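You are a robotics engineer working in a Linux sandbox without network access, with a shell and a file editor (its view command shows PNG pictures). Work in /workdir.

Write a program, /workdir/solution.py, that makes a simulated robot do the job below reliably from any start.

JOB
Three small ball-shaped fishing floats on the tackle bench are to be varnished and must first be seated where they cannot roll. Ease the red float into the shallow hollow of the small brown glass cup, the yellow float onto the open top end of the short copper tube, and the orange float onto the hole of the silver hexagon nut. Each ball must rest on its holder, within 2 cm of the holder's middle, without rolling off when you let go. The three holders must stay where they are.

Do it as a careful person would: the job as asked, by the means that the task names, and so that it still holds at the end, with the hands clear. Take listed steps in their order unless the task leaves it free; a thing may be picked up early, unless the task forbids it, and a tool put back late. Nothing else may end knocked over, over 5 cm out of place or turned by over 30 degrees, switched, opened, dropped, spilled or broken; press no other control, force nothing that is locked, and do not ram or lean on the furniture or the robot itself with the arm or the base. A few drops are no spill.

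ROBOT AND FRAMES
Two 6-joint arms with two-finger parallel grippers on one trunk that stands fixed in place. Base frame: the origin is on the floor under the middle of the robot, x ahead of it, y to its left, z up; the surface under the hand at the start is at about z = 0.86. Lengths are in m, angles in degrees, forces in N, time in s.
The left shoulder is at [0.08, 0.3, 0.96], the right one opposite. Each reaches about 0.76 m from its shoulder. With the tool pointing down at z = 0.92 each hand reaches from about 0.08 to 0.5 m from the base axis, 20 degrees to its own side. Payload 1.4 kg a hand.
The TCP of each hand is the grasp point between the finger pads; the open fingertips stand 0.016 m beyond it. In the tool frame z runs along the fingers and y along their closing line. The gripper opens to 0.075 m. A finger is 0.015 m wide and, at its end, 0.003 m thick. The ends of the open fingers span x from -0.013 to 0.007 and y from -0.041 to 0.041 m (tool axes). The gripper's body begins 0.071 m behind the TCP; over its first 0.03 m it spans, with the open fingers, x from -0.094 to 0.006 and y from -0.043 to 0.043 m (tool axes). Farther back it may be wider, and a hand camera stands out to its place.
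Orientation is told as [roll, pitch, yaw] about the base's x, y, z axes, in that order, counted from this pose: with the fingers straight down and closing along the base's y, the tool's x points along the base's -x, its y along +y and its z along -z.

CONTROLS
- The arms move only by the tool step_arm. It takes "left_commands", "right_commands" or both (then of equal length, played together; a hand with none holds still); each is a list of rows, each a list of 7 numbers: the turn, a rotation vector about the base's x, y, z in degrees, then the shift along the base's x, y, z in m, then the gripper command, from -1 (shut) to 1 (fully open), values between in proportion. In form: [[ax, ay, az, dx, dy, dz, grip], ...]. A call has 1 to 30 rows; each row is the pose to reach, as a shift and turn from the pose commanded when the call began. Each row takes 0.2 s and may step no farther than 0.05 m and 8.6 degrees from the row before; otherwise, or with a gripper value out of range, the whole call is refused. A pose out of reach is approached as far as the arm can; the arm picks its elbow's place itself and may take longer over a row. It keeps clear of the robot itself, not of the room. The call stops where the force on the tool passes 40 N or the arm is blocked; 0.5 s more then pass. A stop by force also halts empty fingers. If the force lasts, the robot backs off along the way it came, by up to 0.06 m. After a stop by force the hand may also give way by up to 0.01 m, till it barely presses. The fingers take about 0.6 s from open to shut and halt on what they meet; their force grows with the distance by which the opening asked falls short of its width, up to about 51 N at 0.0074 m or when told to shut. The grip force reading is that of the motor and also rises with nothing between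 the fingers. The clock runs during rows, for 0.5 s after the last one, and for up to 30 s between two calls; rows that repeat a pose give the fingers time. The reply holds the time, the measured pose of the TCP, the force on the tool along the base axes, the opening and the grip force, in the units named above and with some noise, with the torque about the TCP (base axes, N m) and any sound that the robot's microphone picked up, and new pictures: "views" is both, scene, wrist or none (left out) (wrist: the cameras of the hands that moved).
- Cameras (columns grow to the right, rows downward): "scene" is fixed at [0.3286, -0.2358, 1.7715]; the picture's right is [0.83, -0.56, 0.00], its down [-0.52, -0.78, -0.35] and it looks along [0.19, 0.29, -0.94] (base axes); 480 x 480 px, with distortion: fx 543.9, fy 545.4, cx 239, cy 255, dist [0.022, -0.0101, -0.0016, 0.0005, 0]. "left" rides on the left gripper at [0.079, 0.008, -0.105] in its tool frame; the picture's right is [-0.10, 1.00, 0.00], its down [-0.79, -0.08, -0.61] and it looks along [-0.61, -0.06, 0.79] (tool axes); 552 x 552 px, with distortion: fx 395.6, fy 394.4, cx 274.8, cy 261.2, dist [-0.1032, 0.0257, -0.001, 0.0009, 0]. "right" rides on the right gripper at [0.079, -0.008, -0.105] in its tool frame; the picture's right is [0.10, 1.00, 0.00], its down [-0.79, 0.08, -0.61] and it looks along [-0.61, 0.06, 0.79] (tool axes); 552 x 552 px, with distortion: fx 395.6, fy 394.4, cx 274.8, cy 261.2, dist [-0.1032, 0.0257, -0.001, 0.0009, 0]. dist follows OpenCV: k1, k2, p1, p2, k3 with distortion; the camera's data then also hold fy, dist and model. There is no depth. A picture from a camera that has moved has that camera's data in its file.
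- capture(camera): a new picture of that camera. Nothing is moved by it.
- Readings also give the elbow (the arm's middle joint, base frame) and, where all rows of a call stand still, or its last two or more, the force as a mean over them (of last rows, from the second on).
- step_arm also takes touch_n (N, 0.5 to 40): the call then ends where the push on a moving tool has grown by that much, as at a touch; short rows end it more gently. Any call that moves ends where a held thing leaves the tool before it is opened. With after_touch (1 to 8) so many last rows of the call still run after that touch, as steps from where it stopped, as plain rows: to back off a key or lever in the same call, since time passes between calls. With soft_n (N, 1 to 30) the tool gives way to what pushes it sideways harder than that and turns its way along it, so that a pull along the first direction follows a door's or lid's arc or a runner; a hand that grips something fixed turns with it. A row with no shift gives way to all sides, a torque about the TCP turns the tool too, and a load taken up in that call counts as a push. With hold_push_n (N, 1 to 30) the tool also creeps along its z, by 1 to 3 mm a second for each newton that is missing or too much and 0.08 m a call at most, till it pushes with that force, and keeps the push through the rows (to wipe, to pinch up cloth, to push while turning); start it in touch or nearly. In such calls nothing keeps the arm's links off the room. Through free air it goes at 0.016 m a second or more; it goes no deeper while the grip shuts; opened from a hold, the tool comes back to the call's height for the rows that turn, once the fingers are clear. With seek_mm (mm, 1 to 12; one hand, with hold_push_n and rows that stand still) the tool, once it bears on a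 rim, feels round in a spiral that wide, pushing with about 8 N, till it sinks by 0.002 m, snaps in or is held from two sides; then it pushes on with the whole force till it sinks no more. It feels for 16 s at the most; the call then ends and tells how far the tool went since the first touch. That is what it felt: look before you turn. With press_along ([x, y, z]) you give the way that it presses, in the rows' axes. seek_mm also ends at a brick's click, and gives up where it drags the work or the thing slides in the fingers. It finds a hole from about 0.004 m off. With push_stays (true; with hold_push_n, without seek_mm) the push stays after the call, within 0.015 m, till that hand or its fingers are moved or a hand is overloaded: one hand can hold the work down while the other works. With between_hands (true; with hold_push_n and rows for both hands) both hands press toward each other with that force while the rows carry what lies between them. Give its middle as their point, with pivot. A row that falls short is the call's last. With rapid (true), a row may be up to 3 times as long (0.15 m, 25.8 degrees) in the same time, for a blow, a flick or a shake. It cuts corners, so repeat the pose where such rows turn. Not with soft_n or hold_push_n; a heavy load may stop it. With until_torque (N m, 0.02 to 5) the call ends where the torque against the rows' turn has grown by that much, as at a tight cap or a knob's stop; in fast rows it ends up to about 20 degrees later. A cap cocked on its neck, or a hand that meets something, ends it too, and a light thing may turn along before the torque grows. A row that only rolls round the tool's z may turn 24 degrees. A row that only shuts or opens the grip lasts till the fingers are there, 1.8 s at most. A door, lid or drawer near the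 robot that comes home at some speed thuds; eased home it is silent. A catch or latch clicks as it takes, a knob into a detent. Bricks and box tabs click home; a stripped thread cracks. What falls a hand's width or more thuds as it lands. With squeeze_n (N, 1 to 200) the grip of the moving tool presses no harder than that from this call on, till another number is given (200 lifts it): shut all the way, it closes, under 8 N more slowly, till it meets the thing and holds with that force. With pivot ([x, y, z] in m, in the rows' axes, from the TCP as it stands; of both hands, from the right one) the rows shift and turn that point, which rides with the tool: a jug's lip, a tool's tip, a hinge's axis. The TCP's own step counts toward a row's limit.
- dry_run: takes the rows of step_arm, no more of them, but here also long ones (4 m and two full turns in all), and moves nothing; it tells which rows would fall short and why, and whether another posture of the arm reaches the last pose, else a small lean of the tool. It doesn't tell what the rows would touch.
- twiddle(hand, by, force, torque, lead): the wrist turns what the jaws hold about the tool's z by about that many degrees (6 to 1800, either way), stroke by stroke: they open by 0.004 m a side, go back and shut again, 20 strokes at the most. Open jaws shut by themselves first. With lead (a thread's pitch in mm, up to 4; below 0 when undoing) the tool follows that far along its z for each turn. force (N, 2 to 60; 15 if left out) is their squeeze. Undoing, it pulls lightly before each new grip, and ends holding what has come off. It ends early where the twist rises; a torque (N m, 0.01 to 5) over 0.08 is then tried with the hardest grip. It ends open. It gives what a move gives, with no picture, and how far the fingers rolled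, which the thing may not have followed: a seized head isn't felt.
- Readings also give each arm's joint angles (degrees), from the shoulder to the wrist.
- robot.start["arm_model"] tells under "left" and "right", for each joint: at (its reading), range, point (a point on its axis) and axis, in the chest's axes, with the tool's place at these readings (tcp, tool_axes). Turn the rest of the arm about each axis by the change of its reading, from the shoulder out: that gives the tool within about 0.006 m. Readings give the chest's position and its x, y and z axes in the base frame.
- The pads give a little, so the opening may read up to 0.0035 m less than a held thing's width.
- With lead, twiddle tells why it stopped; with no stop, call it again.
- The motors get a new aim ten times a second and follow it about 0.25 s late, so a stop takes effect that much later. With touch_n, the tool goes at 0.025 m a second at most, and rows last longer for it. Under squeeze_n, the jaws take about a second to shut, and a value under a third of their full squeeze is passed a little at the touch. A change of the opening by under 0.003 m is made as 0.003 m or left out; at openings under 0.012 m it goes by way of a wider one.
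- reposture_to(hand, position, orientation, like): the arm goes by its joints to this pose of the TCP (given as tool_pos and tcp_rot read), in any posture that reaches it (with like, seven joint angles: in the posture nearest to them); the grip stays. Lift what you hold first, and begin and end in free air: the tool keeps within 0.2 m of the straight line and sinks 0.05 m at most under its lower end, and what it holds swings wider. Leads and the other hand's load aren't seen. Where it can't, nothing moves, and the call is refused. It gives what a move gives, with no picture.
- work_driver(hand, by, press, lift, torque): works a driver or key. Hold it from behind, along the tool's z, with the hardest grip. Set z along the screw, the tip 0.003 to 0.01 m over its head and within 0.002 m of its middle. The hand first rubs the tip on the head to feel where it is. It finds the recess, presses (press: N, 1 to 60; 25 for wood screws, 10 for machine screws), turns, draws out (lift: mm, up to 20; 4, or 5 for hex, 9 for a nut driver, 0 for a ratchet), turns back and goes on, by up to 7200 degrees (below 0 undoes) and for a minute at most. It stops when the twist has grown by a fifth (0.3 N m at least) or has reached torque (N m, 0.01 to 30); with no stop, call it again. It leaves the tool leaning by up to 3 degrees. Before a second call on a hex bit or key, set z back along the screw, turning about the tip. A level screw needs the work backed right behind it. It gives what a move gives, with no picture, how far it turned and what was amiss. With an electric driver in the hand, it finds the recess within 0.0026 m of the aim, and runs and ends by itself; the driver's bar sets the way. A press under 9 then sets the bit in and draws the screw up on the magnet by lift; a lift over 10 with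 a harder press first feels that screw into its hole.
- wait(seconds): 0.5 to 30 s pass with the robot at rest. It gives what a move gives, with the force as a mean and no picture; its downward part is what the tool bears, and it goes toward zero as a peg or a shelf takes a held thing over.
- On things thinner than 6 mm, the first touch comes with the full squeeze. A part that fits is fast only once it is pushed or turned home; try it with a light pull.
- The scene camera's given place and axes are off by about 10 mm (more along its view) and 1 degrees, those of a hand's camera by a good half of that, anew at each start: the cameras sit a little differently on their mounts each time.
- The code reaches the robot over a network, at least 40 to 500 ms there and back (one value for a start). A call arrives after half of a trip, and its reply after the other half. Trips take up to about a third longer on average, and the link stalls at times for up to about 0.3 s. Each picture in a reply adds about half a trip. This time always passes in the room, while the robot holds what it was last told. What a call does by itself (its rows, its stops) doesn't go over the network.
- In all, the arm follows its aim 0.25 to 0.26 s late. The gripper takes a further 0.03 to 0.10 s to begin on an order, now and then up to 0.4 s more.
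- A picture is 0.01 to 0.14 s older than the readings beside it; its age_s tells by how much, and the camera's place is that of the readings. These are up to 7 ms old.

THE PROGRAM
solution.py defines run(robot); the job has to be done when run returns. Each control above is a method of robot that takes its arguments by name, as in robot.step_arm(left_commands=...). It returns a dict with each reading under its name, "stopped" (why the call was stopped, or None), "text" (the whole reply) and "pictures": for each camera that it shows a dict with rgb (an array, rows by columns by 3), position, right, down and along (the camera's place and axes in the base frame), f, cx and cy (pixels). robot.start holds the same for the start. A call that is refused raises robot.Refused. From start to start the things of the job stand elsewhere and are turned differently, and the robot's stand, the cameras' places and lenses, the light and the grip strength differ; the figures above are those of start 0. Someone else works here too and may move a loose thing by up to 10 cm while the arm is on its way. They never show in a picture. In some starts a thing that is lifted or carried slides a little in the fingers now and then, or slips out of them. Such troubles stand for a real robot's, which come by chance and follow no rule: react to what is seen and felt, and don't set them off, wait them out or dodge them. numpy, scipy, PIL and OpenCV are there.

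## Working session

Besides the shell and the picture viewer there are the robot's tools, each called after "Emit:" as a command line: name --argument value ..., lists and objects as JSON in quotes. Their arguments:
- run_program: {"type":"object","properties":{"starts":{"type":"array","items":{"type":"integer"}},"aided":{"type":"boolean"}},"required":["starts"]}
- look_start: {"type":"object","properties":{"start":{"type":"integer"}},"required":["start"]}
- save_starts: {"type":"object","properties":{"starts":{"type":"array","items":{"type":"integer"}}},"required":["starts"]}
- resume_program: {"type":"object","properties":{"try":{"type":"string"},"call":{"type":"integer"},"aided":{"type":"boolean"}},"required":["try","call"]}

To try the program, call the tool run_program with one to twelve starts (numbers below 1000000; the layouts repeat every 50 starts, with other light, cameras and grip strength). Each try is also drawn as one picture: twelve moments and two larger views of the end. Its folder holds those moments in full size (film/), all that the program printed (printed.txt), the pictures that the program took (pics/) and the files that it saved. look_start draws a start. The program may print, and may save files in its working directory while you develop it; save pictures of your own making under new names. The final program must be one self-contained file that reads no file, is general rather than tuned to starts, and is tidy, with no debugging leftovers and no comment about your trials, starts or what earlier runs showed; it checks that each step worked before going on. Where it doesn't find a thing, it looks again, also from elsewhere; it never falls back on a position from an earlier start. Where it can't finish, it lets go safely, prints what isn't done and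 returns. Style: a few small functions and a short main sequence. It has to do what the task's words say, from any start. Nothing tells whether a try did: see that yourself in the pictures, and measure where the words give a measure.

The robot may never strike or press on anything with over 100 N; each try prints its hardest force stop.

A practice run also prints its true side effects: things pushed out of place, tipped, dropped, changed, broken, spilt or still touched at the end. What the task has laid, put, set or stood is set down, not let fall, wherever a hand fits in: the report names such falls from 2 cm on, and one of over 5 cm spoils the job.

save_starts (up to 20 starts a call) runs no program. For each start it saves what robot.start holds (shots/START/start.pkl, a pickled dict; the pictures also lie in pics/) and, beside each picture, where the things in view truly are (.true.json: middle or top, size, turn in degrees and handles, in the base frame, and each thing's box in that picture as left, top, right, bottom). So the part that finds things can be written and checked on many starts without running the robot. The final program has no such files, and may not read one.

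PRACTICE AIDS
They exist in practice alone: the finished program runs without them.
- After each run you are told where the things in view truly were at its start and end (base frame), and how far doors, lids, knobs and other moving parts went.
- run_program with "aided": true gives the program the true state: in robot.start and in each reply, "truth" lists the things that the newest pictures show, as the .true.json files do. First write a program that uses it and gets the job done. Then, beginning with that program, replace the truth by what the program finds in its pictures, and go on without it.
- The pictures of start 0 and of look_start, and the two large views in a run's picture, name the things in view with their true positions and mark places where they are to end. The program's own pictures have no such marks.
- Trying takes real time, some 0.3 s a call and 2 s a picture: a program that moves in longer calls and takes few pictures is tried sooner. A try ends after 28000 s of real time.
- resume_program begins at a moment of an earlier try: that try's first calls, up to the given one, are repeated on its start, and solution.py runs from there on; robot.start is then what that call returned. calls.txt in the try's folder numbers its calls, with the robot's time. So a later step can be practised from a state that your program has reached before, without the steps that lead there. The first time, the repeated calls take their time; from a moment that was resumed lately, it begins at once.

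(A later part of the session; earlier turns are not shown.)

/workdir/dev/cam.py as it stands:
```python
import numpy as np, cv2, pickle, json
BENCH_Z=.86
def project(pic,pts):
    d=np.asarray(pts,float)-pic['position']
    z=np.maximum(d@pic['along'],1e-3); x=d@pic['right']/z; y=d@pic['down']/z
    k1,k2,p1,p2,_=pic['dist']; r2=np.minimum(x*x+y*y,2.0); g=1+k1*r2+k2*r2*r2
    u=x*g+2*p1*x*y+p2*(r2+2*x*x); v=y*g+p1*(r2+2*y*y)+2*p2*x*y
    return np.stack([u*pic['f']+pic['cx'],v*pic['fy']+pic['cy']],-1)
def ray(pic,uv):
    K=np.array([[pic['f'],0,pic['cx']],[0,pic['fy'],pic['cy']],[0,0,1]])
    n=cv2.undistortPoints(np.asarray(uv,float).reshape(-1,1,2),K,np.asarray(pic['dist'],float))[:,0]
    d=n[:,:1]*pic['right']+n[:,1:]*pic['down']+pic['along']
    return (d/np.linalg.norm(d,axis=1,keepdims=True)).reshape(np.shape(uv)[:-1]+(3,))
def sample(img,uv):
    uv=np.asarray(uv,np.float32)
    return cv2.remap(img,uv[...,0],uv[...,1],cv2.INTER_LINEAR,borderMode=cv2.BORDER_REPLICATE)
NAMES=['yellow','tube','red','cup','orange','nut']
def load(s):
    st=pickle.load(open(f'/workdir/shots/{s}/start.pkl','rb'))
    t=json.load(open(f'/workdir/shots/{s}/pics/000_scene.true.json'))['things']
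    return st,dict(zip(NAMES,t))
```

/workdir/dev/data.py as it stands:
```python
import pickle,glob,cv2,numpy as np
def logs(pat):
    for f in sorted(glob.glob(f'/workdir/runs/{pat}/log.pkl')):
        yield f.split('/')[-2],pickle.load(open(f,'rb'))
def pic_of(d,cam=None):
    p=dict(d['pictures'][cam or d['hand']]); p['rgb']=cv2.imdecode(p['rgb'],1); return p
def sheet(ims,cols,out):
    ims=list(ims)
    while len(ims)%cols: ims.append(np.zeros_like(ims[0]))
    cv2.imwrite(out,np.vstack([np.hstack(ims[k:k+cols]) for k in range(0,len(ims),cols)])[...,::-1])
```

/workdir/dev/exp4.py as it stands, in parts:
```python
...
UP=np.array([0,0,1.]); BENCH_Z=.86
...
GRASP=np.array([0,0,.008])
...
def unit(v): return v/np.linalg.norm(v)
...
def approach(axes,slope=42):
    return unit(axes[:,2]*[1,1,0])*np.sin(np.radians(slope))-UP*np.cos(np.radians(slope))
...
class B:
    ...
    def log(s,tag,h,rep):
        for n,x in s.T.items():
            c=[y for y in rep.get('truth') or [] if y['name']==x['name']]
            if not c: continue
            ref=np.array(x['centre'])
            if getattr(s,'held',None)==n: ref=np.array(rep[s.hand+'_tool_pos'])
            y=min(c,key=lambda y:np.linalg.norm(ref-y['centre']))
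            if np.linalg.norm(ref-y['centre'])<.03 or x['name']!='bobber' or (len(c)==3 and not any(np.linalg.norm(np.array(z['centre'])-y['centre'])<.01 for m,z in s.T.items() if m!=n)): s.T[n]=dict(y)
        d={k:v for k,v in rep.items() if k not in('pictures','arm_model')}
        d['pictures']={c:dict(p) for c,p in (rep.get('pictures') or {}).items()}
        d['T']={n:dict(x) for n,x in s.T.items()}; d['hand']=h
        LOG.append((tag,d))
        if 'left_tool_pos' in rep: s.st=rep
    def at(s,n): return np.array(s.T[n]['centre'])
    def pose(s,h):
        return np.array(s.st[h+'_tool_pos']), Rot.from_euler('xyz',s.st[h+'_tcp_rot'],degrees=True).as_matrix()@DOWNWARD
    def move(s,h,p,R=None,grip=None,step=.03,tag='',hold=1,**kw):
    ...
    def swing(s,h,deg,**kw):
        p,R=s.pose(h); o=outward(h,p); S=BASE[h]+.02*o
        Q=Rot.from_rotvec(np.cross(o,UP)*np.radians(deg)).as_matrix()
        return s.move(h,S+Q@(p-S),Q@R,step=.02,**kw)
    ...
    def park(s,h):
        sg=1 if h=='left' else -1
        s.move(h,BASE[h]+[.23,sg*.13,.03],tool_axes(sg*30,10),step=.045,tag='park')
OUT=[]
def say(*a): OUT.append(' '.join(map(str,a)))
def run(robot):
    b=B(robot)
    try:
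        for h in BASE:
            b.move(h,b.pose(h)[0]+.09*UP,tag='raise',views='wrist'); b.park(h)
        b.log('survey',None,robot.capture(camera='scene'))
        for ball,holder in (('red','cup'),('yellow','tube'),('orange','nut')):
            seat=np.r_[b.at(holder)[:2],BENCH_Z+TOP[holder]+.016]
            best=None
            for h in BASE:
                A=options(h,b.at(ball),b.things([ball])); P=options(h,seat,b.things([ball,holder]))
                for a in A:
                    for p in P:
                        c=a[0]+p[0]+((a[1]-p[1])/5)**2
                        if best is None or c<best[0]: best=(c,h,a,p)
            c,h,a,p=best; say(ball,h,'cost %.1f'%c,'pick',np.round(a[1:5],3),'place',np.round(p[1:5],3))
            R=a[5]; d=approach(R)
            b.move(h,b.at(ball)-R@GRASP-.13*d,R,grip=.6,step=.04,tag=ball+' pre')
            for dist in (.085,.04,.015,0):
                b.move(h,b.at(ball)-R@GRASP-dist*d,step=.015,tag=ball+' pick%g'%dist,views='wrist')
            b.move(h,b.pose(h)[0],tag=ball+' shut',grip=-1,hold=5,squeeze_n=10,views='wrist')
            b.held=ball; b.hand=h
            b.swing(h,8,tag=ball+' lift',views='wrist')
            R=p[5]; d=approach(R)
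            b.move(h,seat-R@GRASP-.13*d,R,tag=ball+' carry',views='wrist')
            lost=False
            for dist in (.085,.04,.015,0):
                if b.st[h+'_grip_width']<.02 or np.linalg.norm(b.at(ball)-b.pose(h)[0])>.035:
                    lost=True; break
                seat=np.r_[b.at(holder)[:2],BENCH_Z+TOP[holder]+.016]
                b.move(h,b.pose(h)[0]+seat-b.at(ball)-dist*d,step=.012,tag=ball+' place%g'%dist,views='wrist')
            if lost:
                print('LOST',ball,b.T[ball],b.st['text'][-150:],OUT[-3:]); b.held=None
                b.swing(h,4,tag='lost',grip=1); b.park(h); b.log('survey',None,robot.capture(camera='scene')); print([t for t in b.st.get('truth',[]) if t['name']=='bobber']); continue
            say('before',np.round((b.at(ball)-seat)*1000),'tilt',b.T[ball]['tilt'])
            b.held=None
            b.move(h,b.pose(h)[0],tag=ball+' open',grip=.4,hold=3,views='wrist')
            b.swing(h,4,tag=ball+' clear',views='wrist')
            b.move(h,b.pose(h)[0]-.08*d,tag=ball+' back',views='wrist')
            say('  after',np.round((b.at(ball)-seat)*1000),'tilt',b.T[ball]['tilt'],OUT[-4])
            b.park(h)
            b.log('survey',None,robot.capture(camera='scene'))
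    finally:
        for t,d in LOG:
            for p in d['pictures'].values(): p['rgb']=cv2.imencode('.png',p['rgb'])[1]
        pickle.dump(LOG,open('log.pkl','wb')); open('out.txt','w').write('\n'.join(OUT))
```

View /workdir/dev/m0.png

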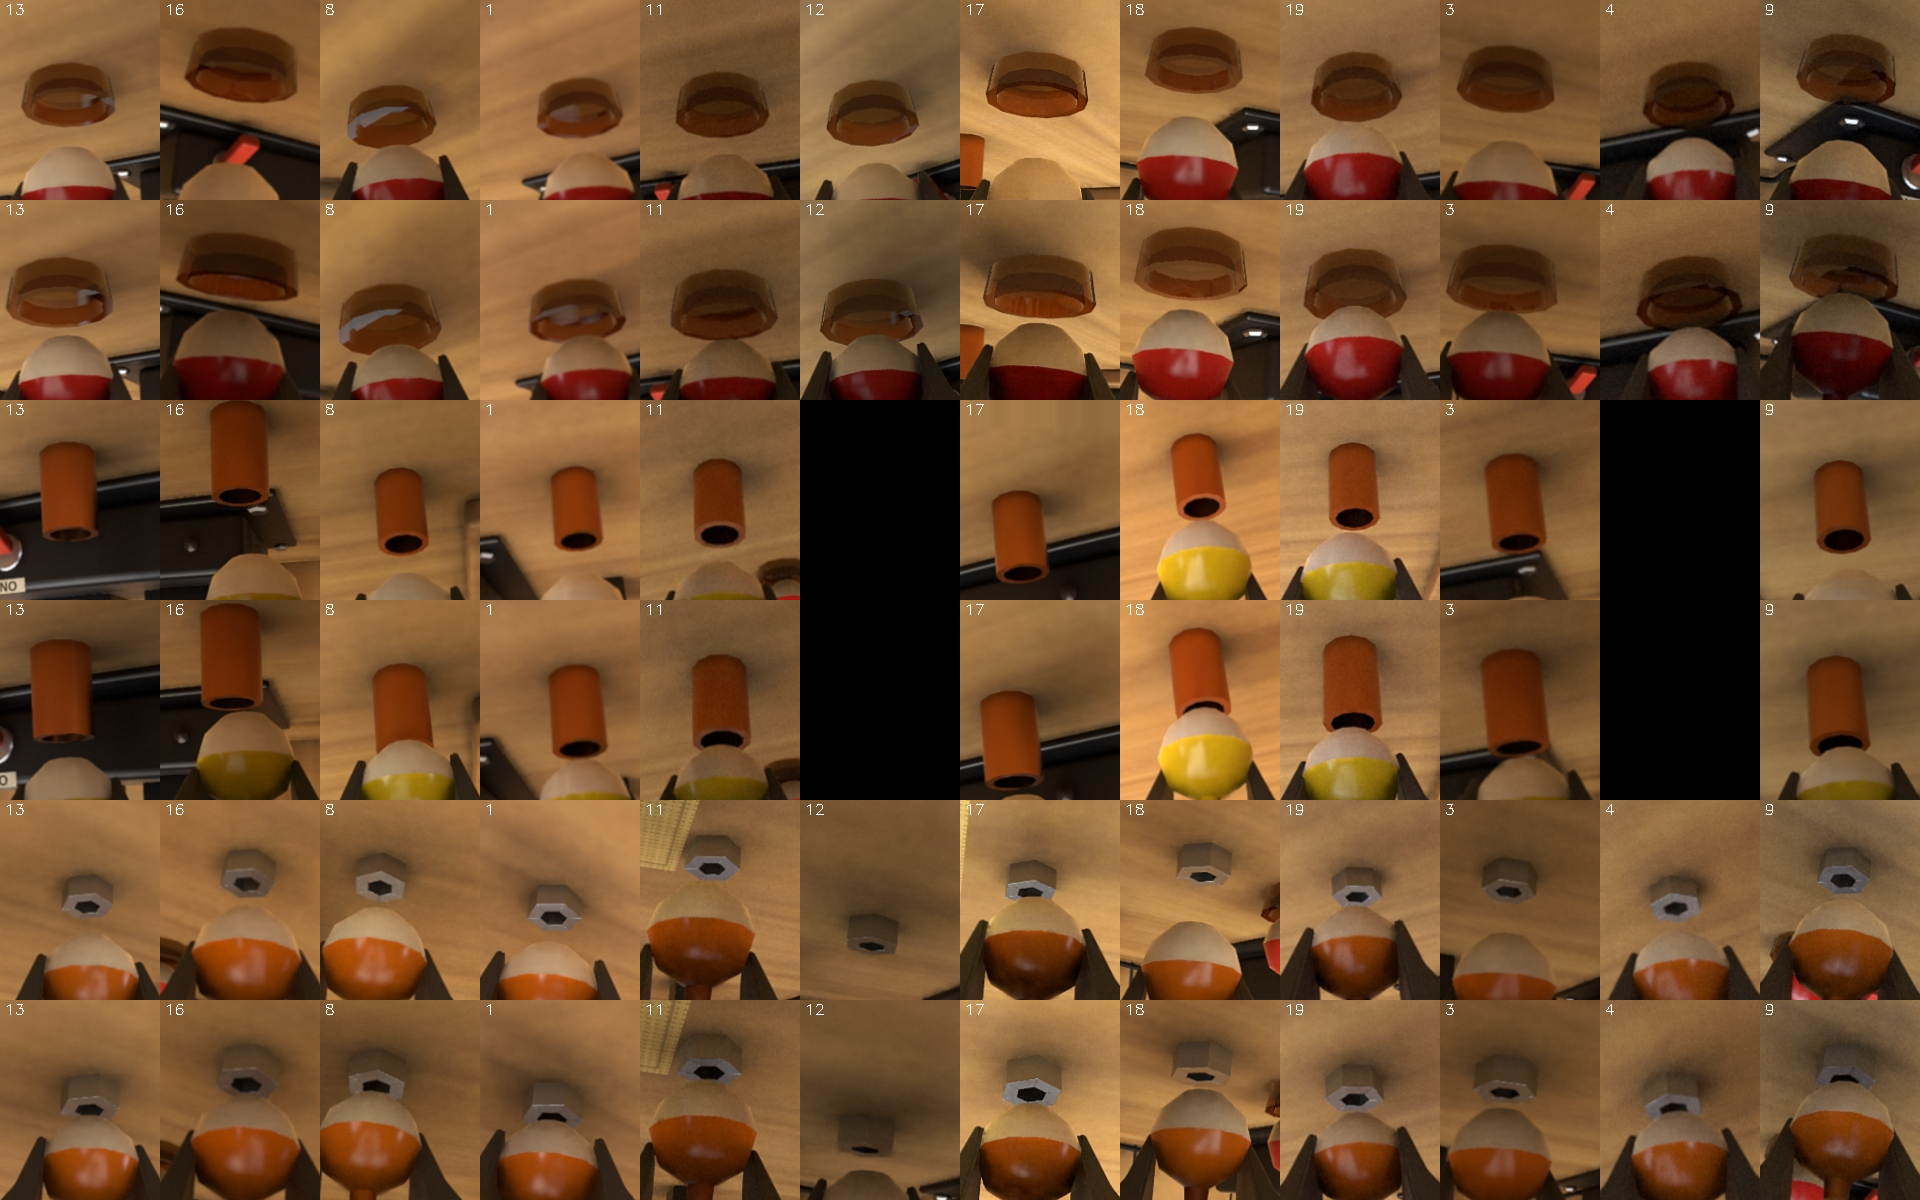

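```bash
cd /workdir && python - <<'EOF'
s=open('dev/exp4.py').read()
s=s.replace("""        for n,x in s.T.items():
            c=[y""","""        fl=[y for y in rep.get('truth') or [] if y['name']=='bobber']
        if tag=='survey' and len(fl)==3:
            for n,y in zip(['yellow','red','orange'],fl): s.T[n]=dict(y)
        for n,x in s.T.items():
            c=[y""")
s=s.replace("for ball,holder in (('red','cup'),('yellow','tube'),('orange','nut')):",
"rng=np.random.default_rng(int(b.at('red')[0]*1000))\n        for ball,holder,drop in (('red','cup',1),('red','cup',0),('yellow','tube',1),('yellow','tube',0),('orange','nut',1),('orange','nut',0)):")
s=s.replace("""            R=a[5]; d=approach(R)
""","""            R=a[5]; d=approach(R); home=b.at(ball)
            if drop:
                b.move(h,b.at(ball)-R@GRASP-.13*d,R,grip=.6,step=.04,tag='x')
                for dist in (.04,0): b.move(h,b.at(ball)-R@GRASP-dist*d,step=.015,tag='x')
                b.move(h,b.pose(h)[0],tag='x',grip=-1,hold=5,squeeze_n=10)
                b.swing(h,6,tag='x')
                o=unit(R[:,2]*[1,1,0]); Q=Rot.from_rotvec(o*np.radians(rng.choice([-1,1])*48)+np.cross(o,UP)*np.radians(rng.uniform(-30,5))).as_matrix()
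                b.move(h,home+[0,0,.055],Q@R,tag='x'); b.move(h,b.pose(h)[0],grip=1,hold=4,tag='x')
                b.move(h,b.pose(h)[0]+.06*UP,R,tag='x'); b.park(h); b.log('survey',None,robot.capture(camera='scene'))
                print(ball,'dropped',np.round(b.at(ball)-home,3),b.T[ball]['tilt'],b.T[ball]['yaw']); continue
""")
s=s.replace("say('  after',","print('  after',b.T[ball]['centre'][2],").replace(",b.T[ball]['tilt'],OUT[-4])",",b.T[ball]['tilt'])").replace("say('before',","print('  before',")
open('dev/exp5.py','w').write(s); open('solution.py','w').write(s)
EOF
```

```text
(no output)
```

Emit:
run_program --starts '[50,52,55,57]' --aided true

```text
start 50: the program ran to its end; ended at 162 s after 86 calls; force stops 0; side effects: none; picture: runs/007_start50/film.png
truly, at the start (base frame, m): bobber middle [0.513, 0.017, 0.876], turned -57.0 degrees; copper coupler middle [0.602, 0.207, 0.877], turned -142.0 degrees; bobber middle [0.456, -0.014, 0.876], turned -118.0 degrees; caster cup middle [0.583, 0.07, 0.866], turned -81.0 degrees; bobber middle [0.442, -0.264, 0.876], turned -61.0 degrees; hex nut middle [0.623, -0.211, 0.865], turned -179.0 degrees; paint brush middle [0.456, 0.18, 0.868], turned 90.0 degrees; sanding block middle [0.496, 0.4, 0.875], turned 90.0 degrees; reel cloth middle [0.42, -0.41, 0.86], its own corners [[0.513, -0.507, 0.86], [0.506, -0.307, 0.86], [0.327, -0.313, 0.86], [0.334, -0.513, 0.86]], 100% lying open; spooler crank middle [0.62, 0.316, 0.977], turned to 0.0 degrees (shut 0.0, open 360.0); right top tackle chest drawer middle [0.564, -0.159, 0.703], slid to 0.0 (shut 0.0, open 0.385); varnish tin middle [0.706, -0.36, 0.895], turned 0.0 degrees; middle second tackle chest drawer middle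 [0.565, 0.255, 0.517], slid to 0.0 (shut 0.0, open 0.385); battery pack middle [0.82, 0.28, 0.905], turned 0.0 degrees; battery pack middle [0.82, 0.2, 0.905], turned 0.0 degrees
truly, at the end (base frame, m): bobber middle [0.604, 0.208, 0.909], turned 78.0 degrees; copper coupler middle [0.602, 0.207, 0.877], turned -142.0 degrees; bobber middle [0.585, 0.07, 0.888], turned -94.0 degrees; caster cup middle [0.583, 0.07, 0.866], turned -81.0 degrees; bobber middle [0.625, -0.211, 0.886], turned -92.0 degrees; hex nut middle [0.623, -0.211, 0.865], turned -179.0 degrees; reel cloth middle [0.42, -0.41, 0.86], its own corners [[0.513, -0.507, 0.86], [0.506, -0.307, 0.86], [0.327, -0.313, 0.86], [0.334, -0.513, 0.86]], 100% lying open; sanding block middle [0.496, 0.4, 0.875], turned 90.0 degrees; paint brush middle [0.456, 0.18, 0.868], turned 90.0 degrees; spooler crank middle [0.62, 0.316, 0.977], turned to 0.0 degrees (shut 0.0, open 360.0); dock sign middle [0.42, -0.78, 0.88], turned -90.0 degrees; varnish tin middle [0.706, -0.36, 0.895], turned 0.0 degrees
truly, parts that move: spooler crank turns from 0 (shut) to 360 (open) degrees: 0 at the start, 0 to 0 on the way, 0 at the end; right top tackle chest drawer slides from 0 (shut) to 385 (open) mm: 0 at the start, 0 to 0 on the way, 0 at the end; middle second tackle chest drawer slides from 0 (shut) to 385 (open) mm: 0 at the start, 0 to 0 on the way, 0 at the end; charger switch turns from 0 (shut) to 50 (open) degrees: -0 at the start, -0 to -0 on the way, -0 at the end; right second tackle chest drawer slides from 0 (shut) to 385 (open) mm: 0 at the start, 0 to 0 on the way, 0 at the end; dock lamp switch turns from 0 (shut) to 50 (open) degrees: -0 at the start, -0 to -0 on the way, -0 at the end
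red dropped [-0.02  -0.063  0.   ] 0 -117.0
  before [2. 0. 1.] tilt 2
  after 0.888 [2. 0. 0.] tilt 0
yellow dropped [-0.087  0.03  -0.001] 90 81.0
  before [2. 1. 0.] tilt 91
  after 0.909 [ 2.  1. -1.] tilt 90
orange dropped [0.022 0.034 0.   ] 0 -90.0
  before [3. 0. 1.] tilt 1
  after 0.886 [2. 0. 0.] tilt 0

start 52: the program ran to its end; ended at 160 s after 86 calls; force stops 0; side effects: none; picture: runs/007_start52/film.png
truly, at the start (base frame, m): bobber middle [0.412, -0.013, 0.876], turned -110.0 degrees; copper coupler middle [0.564, 0.179, 0.877], turned 173.0 degrees; bobber middle [0.516, 0.002, 0.876], turned 141.0 degrees; caster cup middle [0.557, -0.097, 0.866], turned 81.0 degrees; bobber middle [0.425, -0.22, 0.876], turned -5.0 degrees; hex nut middle [0.658, -0.183, 0.865], turned 58.0 degrees; reel cloth middle [0.42, -0.36, 0.86], its own corners [[0.513, -0.457, 0.86], [0.506, -0.257, 0.86], [0.327, -0.263, 0.86], [0.334, -0.463, 0.86]], 100% lying open; paint brush middle [0.441, 0.23, 0.868], turned 90.0 degrees; sanding block middle [0.481, 0.45, 0.875], turned 90.0 degrees; spooler crank middle [0.62, 0.366, 0.977], turned to 0.0 degrees (shut 0.0, open 360.0); varnish tin middle [0.691, -0.31, 0.895], turned 0.0 degrees; battery pack middle [0.77, -0.19, 0.905], turned 0.0 degrees; charger switch middle [0.7, 0.01, 0.879], turned to -0.0 degrees (shut 0.0, open 50.0); dock sign middle [0.42, -0.73, 0.88], turned -90.0 degrees
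truly, at the end (base frame, m): bobber middle [0.567, 0.178, 0.909], turned -156.0 degrees; copper coupler middle [0.564, 0.179, 0.877], turned 173.0 degrees; bobber middle [0.56, -0.099, 0.888], turned 139.0 degrees; caster cup middle [0.557, -0.097, 0.866], turned 81.0 degrees; bobber middle [0.658, -0.182, 0.885], turned -12.0 degrees; hex nut middle [0.658, -0.183, 0.865], turned 58.0 degrees; reel cloth middle [0.42, -0.36, 0.86], its own corners [[0.514, -0.457, 0.86], [0.506, -0.257, 0.86], [0.326, -0.264, 0.86], [0.334, -0.463, 0.86]], 100% lying open; sanding block middle [0.481, 0.45, 0.875], turned 90.0 degrees; paint brush middle [0.441, 0.23, 0.868], turned 90.0 degrees; spooler crank middle [0.62, 0.366, 0.977], turned to 0.0 degrees (shut 0.0, open 360.0); dock sign middle [0.42, -0.73, 0.88], turned -90.0 degrees; aerator switch middle [0.66, -0.625, 0.891], turned to -0.0 degrees (shut 0.0, open 50.0); varnish tin middle [0.691, -0.31, 0.895], turned 0.0 degrees
truly, parts that move: spooler crank turns from 0 (shut) to 360 (open) degrees: 0 at the start, 0 to 0 on the way, 0 at the end; charger switch turns from 0 (shut) to 50 (open) degrees: -0 at the start, -0 to -0 on the way, -0 at the end; right top tackle chest drawer slides from 0 (shut) to 385 (open) mm: 0 at the start, 0 to 0 on the way, 0 at the end; right second tackle chest drawer slides from 0 (shut) to 385 (open) mm: 0 at the start, 0 to 0 on the way, 0 at the end; aerator switch turns from 0 (shut) to 50 (open) degrees: -0 at the start, -0 to -0 on the way, -0 at the end
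red dropped [ 0.019 -0.016  0.   ] 0 157.0
  before [ 1. -1.  1.] tilt 4
  after 0.888 [ 3. -2.  0.] tilt 0
yellow dropped [-0.02   0.042 -0.001] 90 -178.0
  before [2. 0. 1.] tilt 91
  after 0.909 [ 3. -1. -1.] tilt 90
orange dropped [-0.06  -0.043 -0.001] 90 -18.0
  before [-1.  1. -1.] tilt 90
  after 0.885 [ 0.  1. -1.] tilt 90

start 55: the program ran to its end; ended at 165 s after 86 calls; force stops 0; side effects: none; picture: runs/007_start55/film.png
truly, at the start (base frame, m): bobber middle [0.428, 0.049, 0.876], turned -118.0 degrees; copper coupler middle [0.447, 0.299, 0.877], turned 44.0 degrees; bobber middle [0.397, -0.119, 0.876], turned 176.0 degrees; caster cup middle [0.57, 0.152, 0.866], turned -163.0 degrees; bobber middle [0.488, -0.061, 0.876], turned 136.0 degrees; hex nut middle [0.624, -0.141, 0.865], turned 160.0 degrees; reel cloth middle [0.42, -0.36, 0.86], its own corners [[0.513, -0.457, 0.86], [0.506, -0.257, 0.86], [0.327, -0.263, 0.86], [0.334, -0.463, 0.86]], 100% lying open; paint brush middle [0.38, 0.26, 0.868], turned 90.0 degrees; sanding block middle [0.42, 0.48, 0.875], turned 90.0 degrees; varnish tin middle [0.63, -0.28, 0.895], turned 0.0 degrees; right top tackle chest drawer middle [0.564, -0.109, 0.703], slid to 0.0 (shut 0.0, open 0.385); middle top tackle chest drawer middle [0.565, 0.305, 0.702], slid to 0.0 (shut 0.0, open 0.385); spooler crank middle [0.62, 0.366, 0.977], turned to 0.0 degrees (shut 0.0, open 360.0); reel spool middle [0.42, 0.64, 0.878], turned -90.0 degrees; battery pack middle [0.77, -0.19, 0.905], turned 0.0 degrees; dock lamp middle [0.771, -0.351, 1.0], turned -90.0 degrees
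truly, at the end (base frame, m): bobber middle [0.446, 0.299, 0.91], turned -39.0 degrees; copper coupler middle [0.447, 0.299, 0.877], turned 44.0 degrees; bobber middle [0.572, 0.153, 0.887], turned 76.0 degrees; caster cup middle [0.57, 0.153, 0.866], turned -163.0 degrees; bobber middle [0.626, -0.142, 0.886], turned -8.0 degrees; sanding block middle [0.42, 0.48, 0.875], turned 90.0 degrees; reel cloth middle [0.42, -0.36, 0.86], its own corners [[0.513, -0.457, 0.86], [0.506, -0.257, 0.86], [0.327, -0.263, 0.86], [0.334, -0.463, 0.86]], 100% lying open; paint brush middle [0.38, 0.26, 0.868], turned 90.0 degrees; reel spool middle [0.42, 0.64, 0.878], turned -90.0 degrees; spooler crank middle [0.62, 0.366, 0.977], turned to 0.0 degrees (shut 0.0, open 360.0); dock sign middle [0.42, -0.73, 0.88], turned -90.0 degrees; reel spool middle [0.42, 0.73, 0.878], turned -90.0 degrees; varnish tin middle [0.63, -0.28, 0.895], turned 0.0 degrees; aerator switch middle [0.66, -0.625, 0.891], turned to -0.0 degrees (shut 0.0, open 50.0)
truly, parts that move: right top tackle chest drawer slides from 0 (shut) to 385 (open) mm: 0 at the start, 0 to 0 on the way, 0 at the end; middle top tackle chest drawer slides from 0 (shut) to 385 (open) mm: 0 at the start, 0 to 0 on the way, 0 at the end; spooler crank turns from 0 (shut) to 360 (open) degrees: 0 at the start, 0 to 0 on the way, 0 at the end; charger switch turns from 0 (shut) to 50 (open) degrees: -0 at the start, -0 to -0 on the way, -0 at the end; right second tackle chest drawer slides from 0 (shut) to 385 (open) mm: 0 at the start, 0 to 0 on the way, 0 at the end; aerator switch turns from 0 (shut) to 50 (open) degrees: -0 at the start, -0 to -0 on the way, -0 at the end
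red dropped [-0.005  0.08  -0.001] 90 23.0
  before [ 0.  0. -1.] tilt 90
  after 0.887 [ 2.  1. -1.] tilt 90
yellow dropped [-0.018 -0.022  0.   ] 0 -78.0
  before [-1.  1.  0.] tilt 1
  after 0.91 [-1.  0.  0.] tilt 0
orange dropped [0.059 0.016 0.   ] 180 6.0
  before [ 1. -1.  1.] tilt 177
  after 0.886 [ 2. -1.  0.] tilt 180

start 57: the program ran to its end; ended at 183 s after 86 calls; force stops 0; side effects: none; picture: runs/007_start57/film.png
truly, at the start (base frame, m): bobber middle [0.473, 0.057, 0.876], turned 154.0 degrees; copper coupler middle [0.635, 0.167, 0.877], turned -152.0 degrees; bobber middle [0.53, -0.092, 0.876], turned 0.0 degrees; caster cup middle [0.576, 0.091, 0.866], turned -80.0 degrees; bobber middle [0.412, -0.163, 0.876], turned 3.0 degrees; hex nut middle [0.579, -0.248, 0.865], turned -84.0 degrees; reel cloth middle [0.47, -0.41, 0.86], its own corners [[0.563, -0.507, 0.86], [0.556, -0.307, 0.86], [0.377, -0.313, 0.86], [0.384, -0.513, 0.86]], 100% lying open; paint brush middle [0.43, 0.218, 0.868], turned 90.0 degrees; sanding block middle [0.47, 0.438, 0.875], turned 90.0 degrees; varnish tin middle [0.68, -0.322, 0.895], turned 0.0 degrees; right top tackle chest drawer middle [0.614, -0.159, 0.703], slid to 0.0 (shut 0.0, open 0.385); middle top tackle chest drawer middle [0.615, 0.255, 0.702], slid to 0.0 (shut 0.0, open 0.385); charger switch middle [0.75, -0.04, 0.879], turned to -0.0 degrees (shut 0.0, open 50.0); dock lamp middle [0.821, -0.393, 1.0], turned -90.0 degrees
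truly, at the end (base frame, m): bobber middle [0.639, 0.167, 0.909], turned 133.0 degrees; copper coupler middle [0.635, 0.167, 0.877], turned -152.0 degrees; bobber middle [0.576, 0.092, 0.888], turned 6.0 degrees; caster cup middle [0.576, 0.091, 0.866], turned -80.0 degrees; bobber middle [0.582, -0.248, 0.886], turned -12.0 degrees; hex nut middle [0.579, -0.248, 0.865], turned -84.0 degrees; reel cloth middle [0.47, -0.41, 0.86], its own corners [[0.563, -0.507, 0.86], [0.556, -0.307, 0.86], [0.377, -0.313, 0.86], [0.384, -0.513, 0.86]], 100% lying open; paint brush middle [0.43, 0.218, 0.868], turned 90.0 degrees; spooler crank middle [0.67, 0.316, 0.977], turned to 0.0 degrees (shut 0.0, open 360.0); dock sign middle [0.47, -0.78, 0.88], turned -90.0 degrees; varnish tin middle [0.68, -0.322, 0.895], turned 0.0 degrees
truly, parts that move: right top tackle chest drawer slides from 0 (shut) to 385 (open) mm: 0 at the start, 0 to 0 on the way, 0 at the end; middle top tackle chest drawer slides from 0 (shut) to 385 (open) mm: 0 at the start, 0 to 0 on the way, 0 at the end; charger switch turns from 0 (shut) to 50 (open) degrees: -0 at the start, -0 to -0 on the way, -0 at the end; right second tackle chest drawer slides from 0 (shut) to 385 (open) mm: 0 at the start, 0 to 0 on the way, 0 at the end; middle second tackle chest drawer slides from 0 (shut) to 385 (open) mm: 0 at the start, 0 to 0 on the way, 0 at the end; spooler crank turns from 0 (shut) to 360 (open) degrees: 0 at the start, 0 to 0 on the way, 0 at the end; dock lamp switch turns from 0 (shut) to 50 (open) degrees: -0 at the start, -0 to -0 on the way, -0 at the end
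red dropped [0.03  0.113 0.   ] 0 -10.0
  before [0. 1. 1.] tilt 1
  after 0.888 [0. 1. 0.] tilt 0
yellow dropped [ 0.056 -0.075 -0.001] 90 111.0
  before [3. 1. 1.] tilt 89
  after 0.909 [ 4.  0. -1.] tilt 90
orange dropped [-0.015 -0.023  0.   ] 0 5.0
  before [ 3. -1.  2.] tilt 3
  after 0.886 [3. 0. 0.] tilt 0
```

```bash
cd /workdir/dev && cat > v3.py <<'EOF'
from data import *
from cam import *
rows=[]
for name,L in logs('007_*'):
    for col in ('red','yellow','orange'):
        D=dict(L); d=D[col+' pick0.085']
        if d['T'][col]['tilt']<20: continue
        k=[t for t,_ in L].index(col+' pre'); sv=[x for t,x in L[:k] if t=='survey'][-1]
        p=pic_of(sv,'scene'); b=sv['T'][col]['box']; ims=[cv2.resize(cv2.getRectSubPix(p['rgb'],(45,45),((b[0]+b[2])/2,(b[1]+b[3])/2)),(180,180),interpolation=cv2.INTER_CUBIC)]
        for t in ('pick0.085','pick0.04','pick0.015','pick0','lift','place0.04','place0.015','back'):
            d=D[col+' '+t]; p=pic_of(d); c=project(p,d['T'][col]['centre'])
            ims.append(cv2.getRectSubPix(p['rgb'],(180,180),(float(c[0]),float(c[1]))))
        rows+=ims
sheet(rows,9,'m0.png')
EOF
python v3.py
```

```text
Traceback (most recent call last):
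  File "/workdir/dev/v3.py", line 9, in <module>
    p=pic_of(sv,'scene'); b=sv['T'][col]['box']; ims=[cv2.resize(cv2.getRectSubPix(p['rgb'],(45,45),((b[0]+b[2])/2,(b[1]+b[3])/2)),(180,180),interpolation=cv2.INTER_CUBIC)]
                            ~~~~~~~~~~~~^^^^^^^
KeyError: 'box'
```

View /workdir/dev/m0.png

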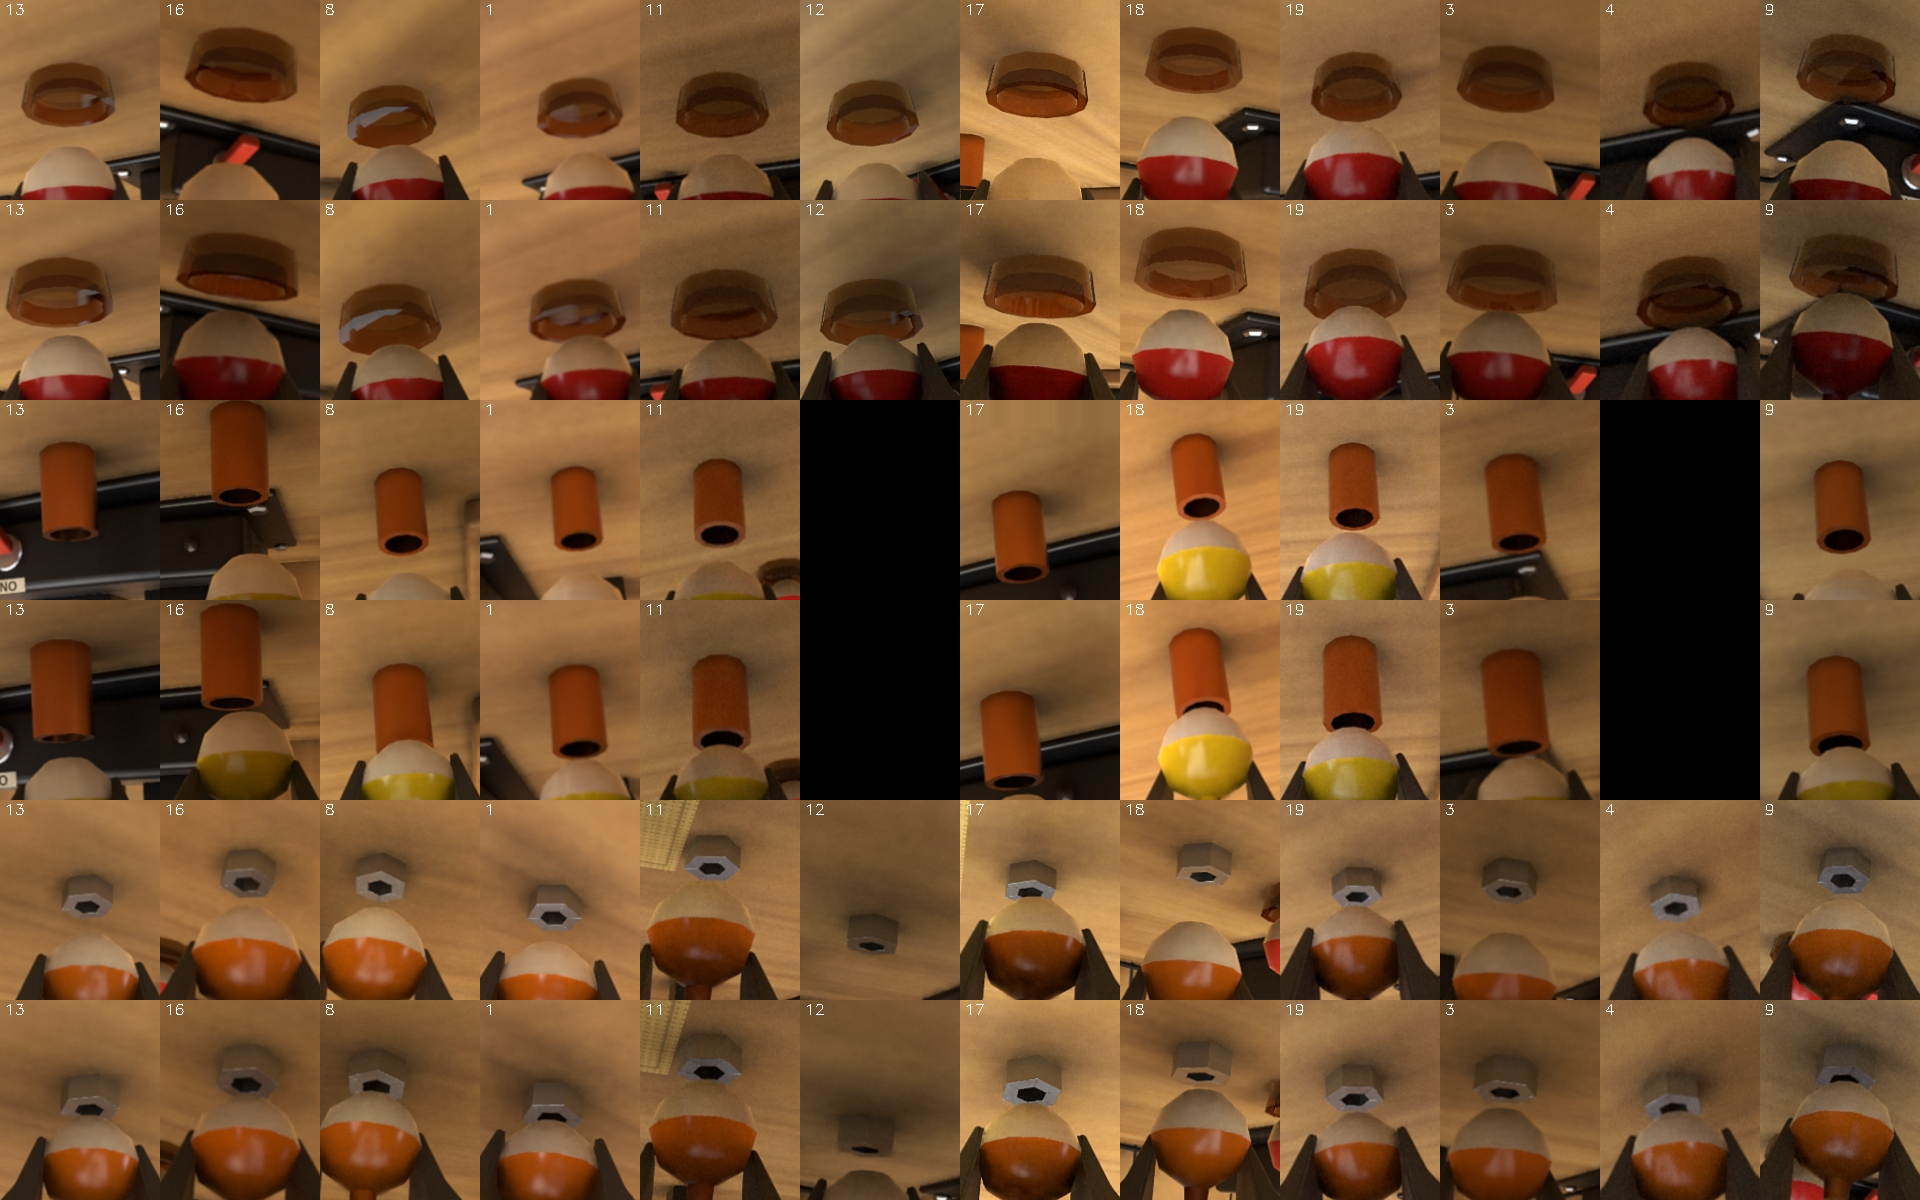

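```bash
cd /workdir/dev && sed -i "s/b=sv\['T'\]\[col\]\['box'\]; ims=\[cv2.resize(cv2.getRectSubPix(p\['rgb'\],(45,45),((b\[0\]+b\[2\])\/2,(b\[1\]+b\[3\])\/2))/b=project(p,sv['T'][col]['centre']); ims=[cv2.resize(cv2.getRectSubPix(p['rgb'],(45,45),(float(b[0]),float(b[1])))/" v3.py && python v3.py && echo ok
```

```text
ok
```

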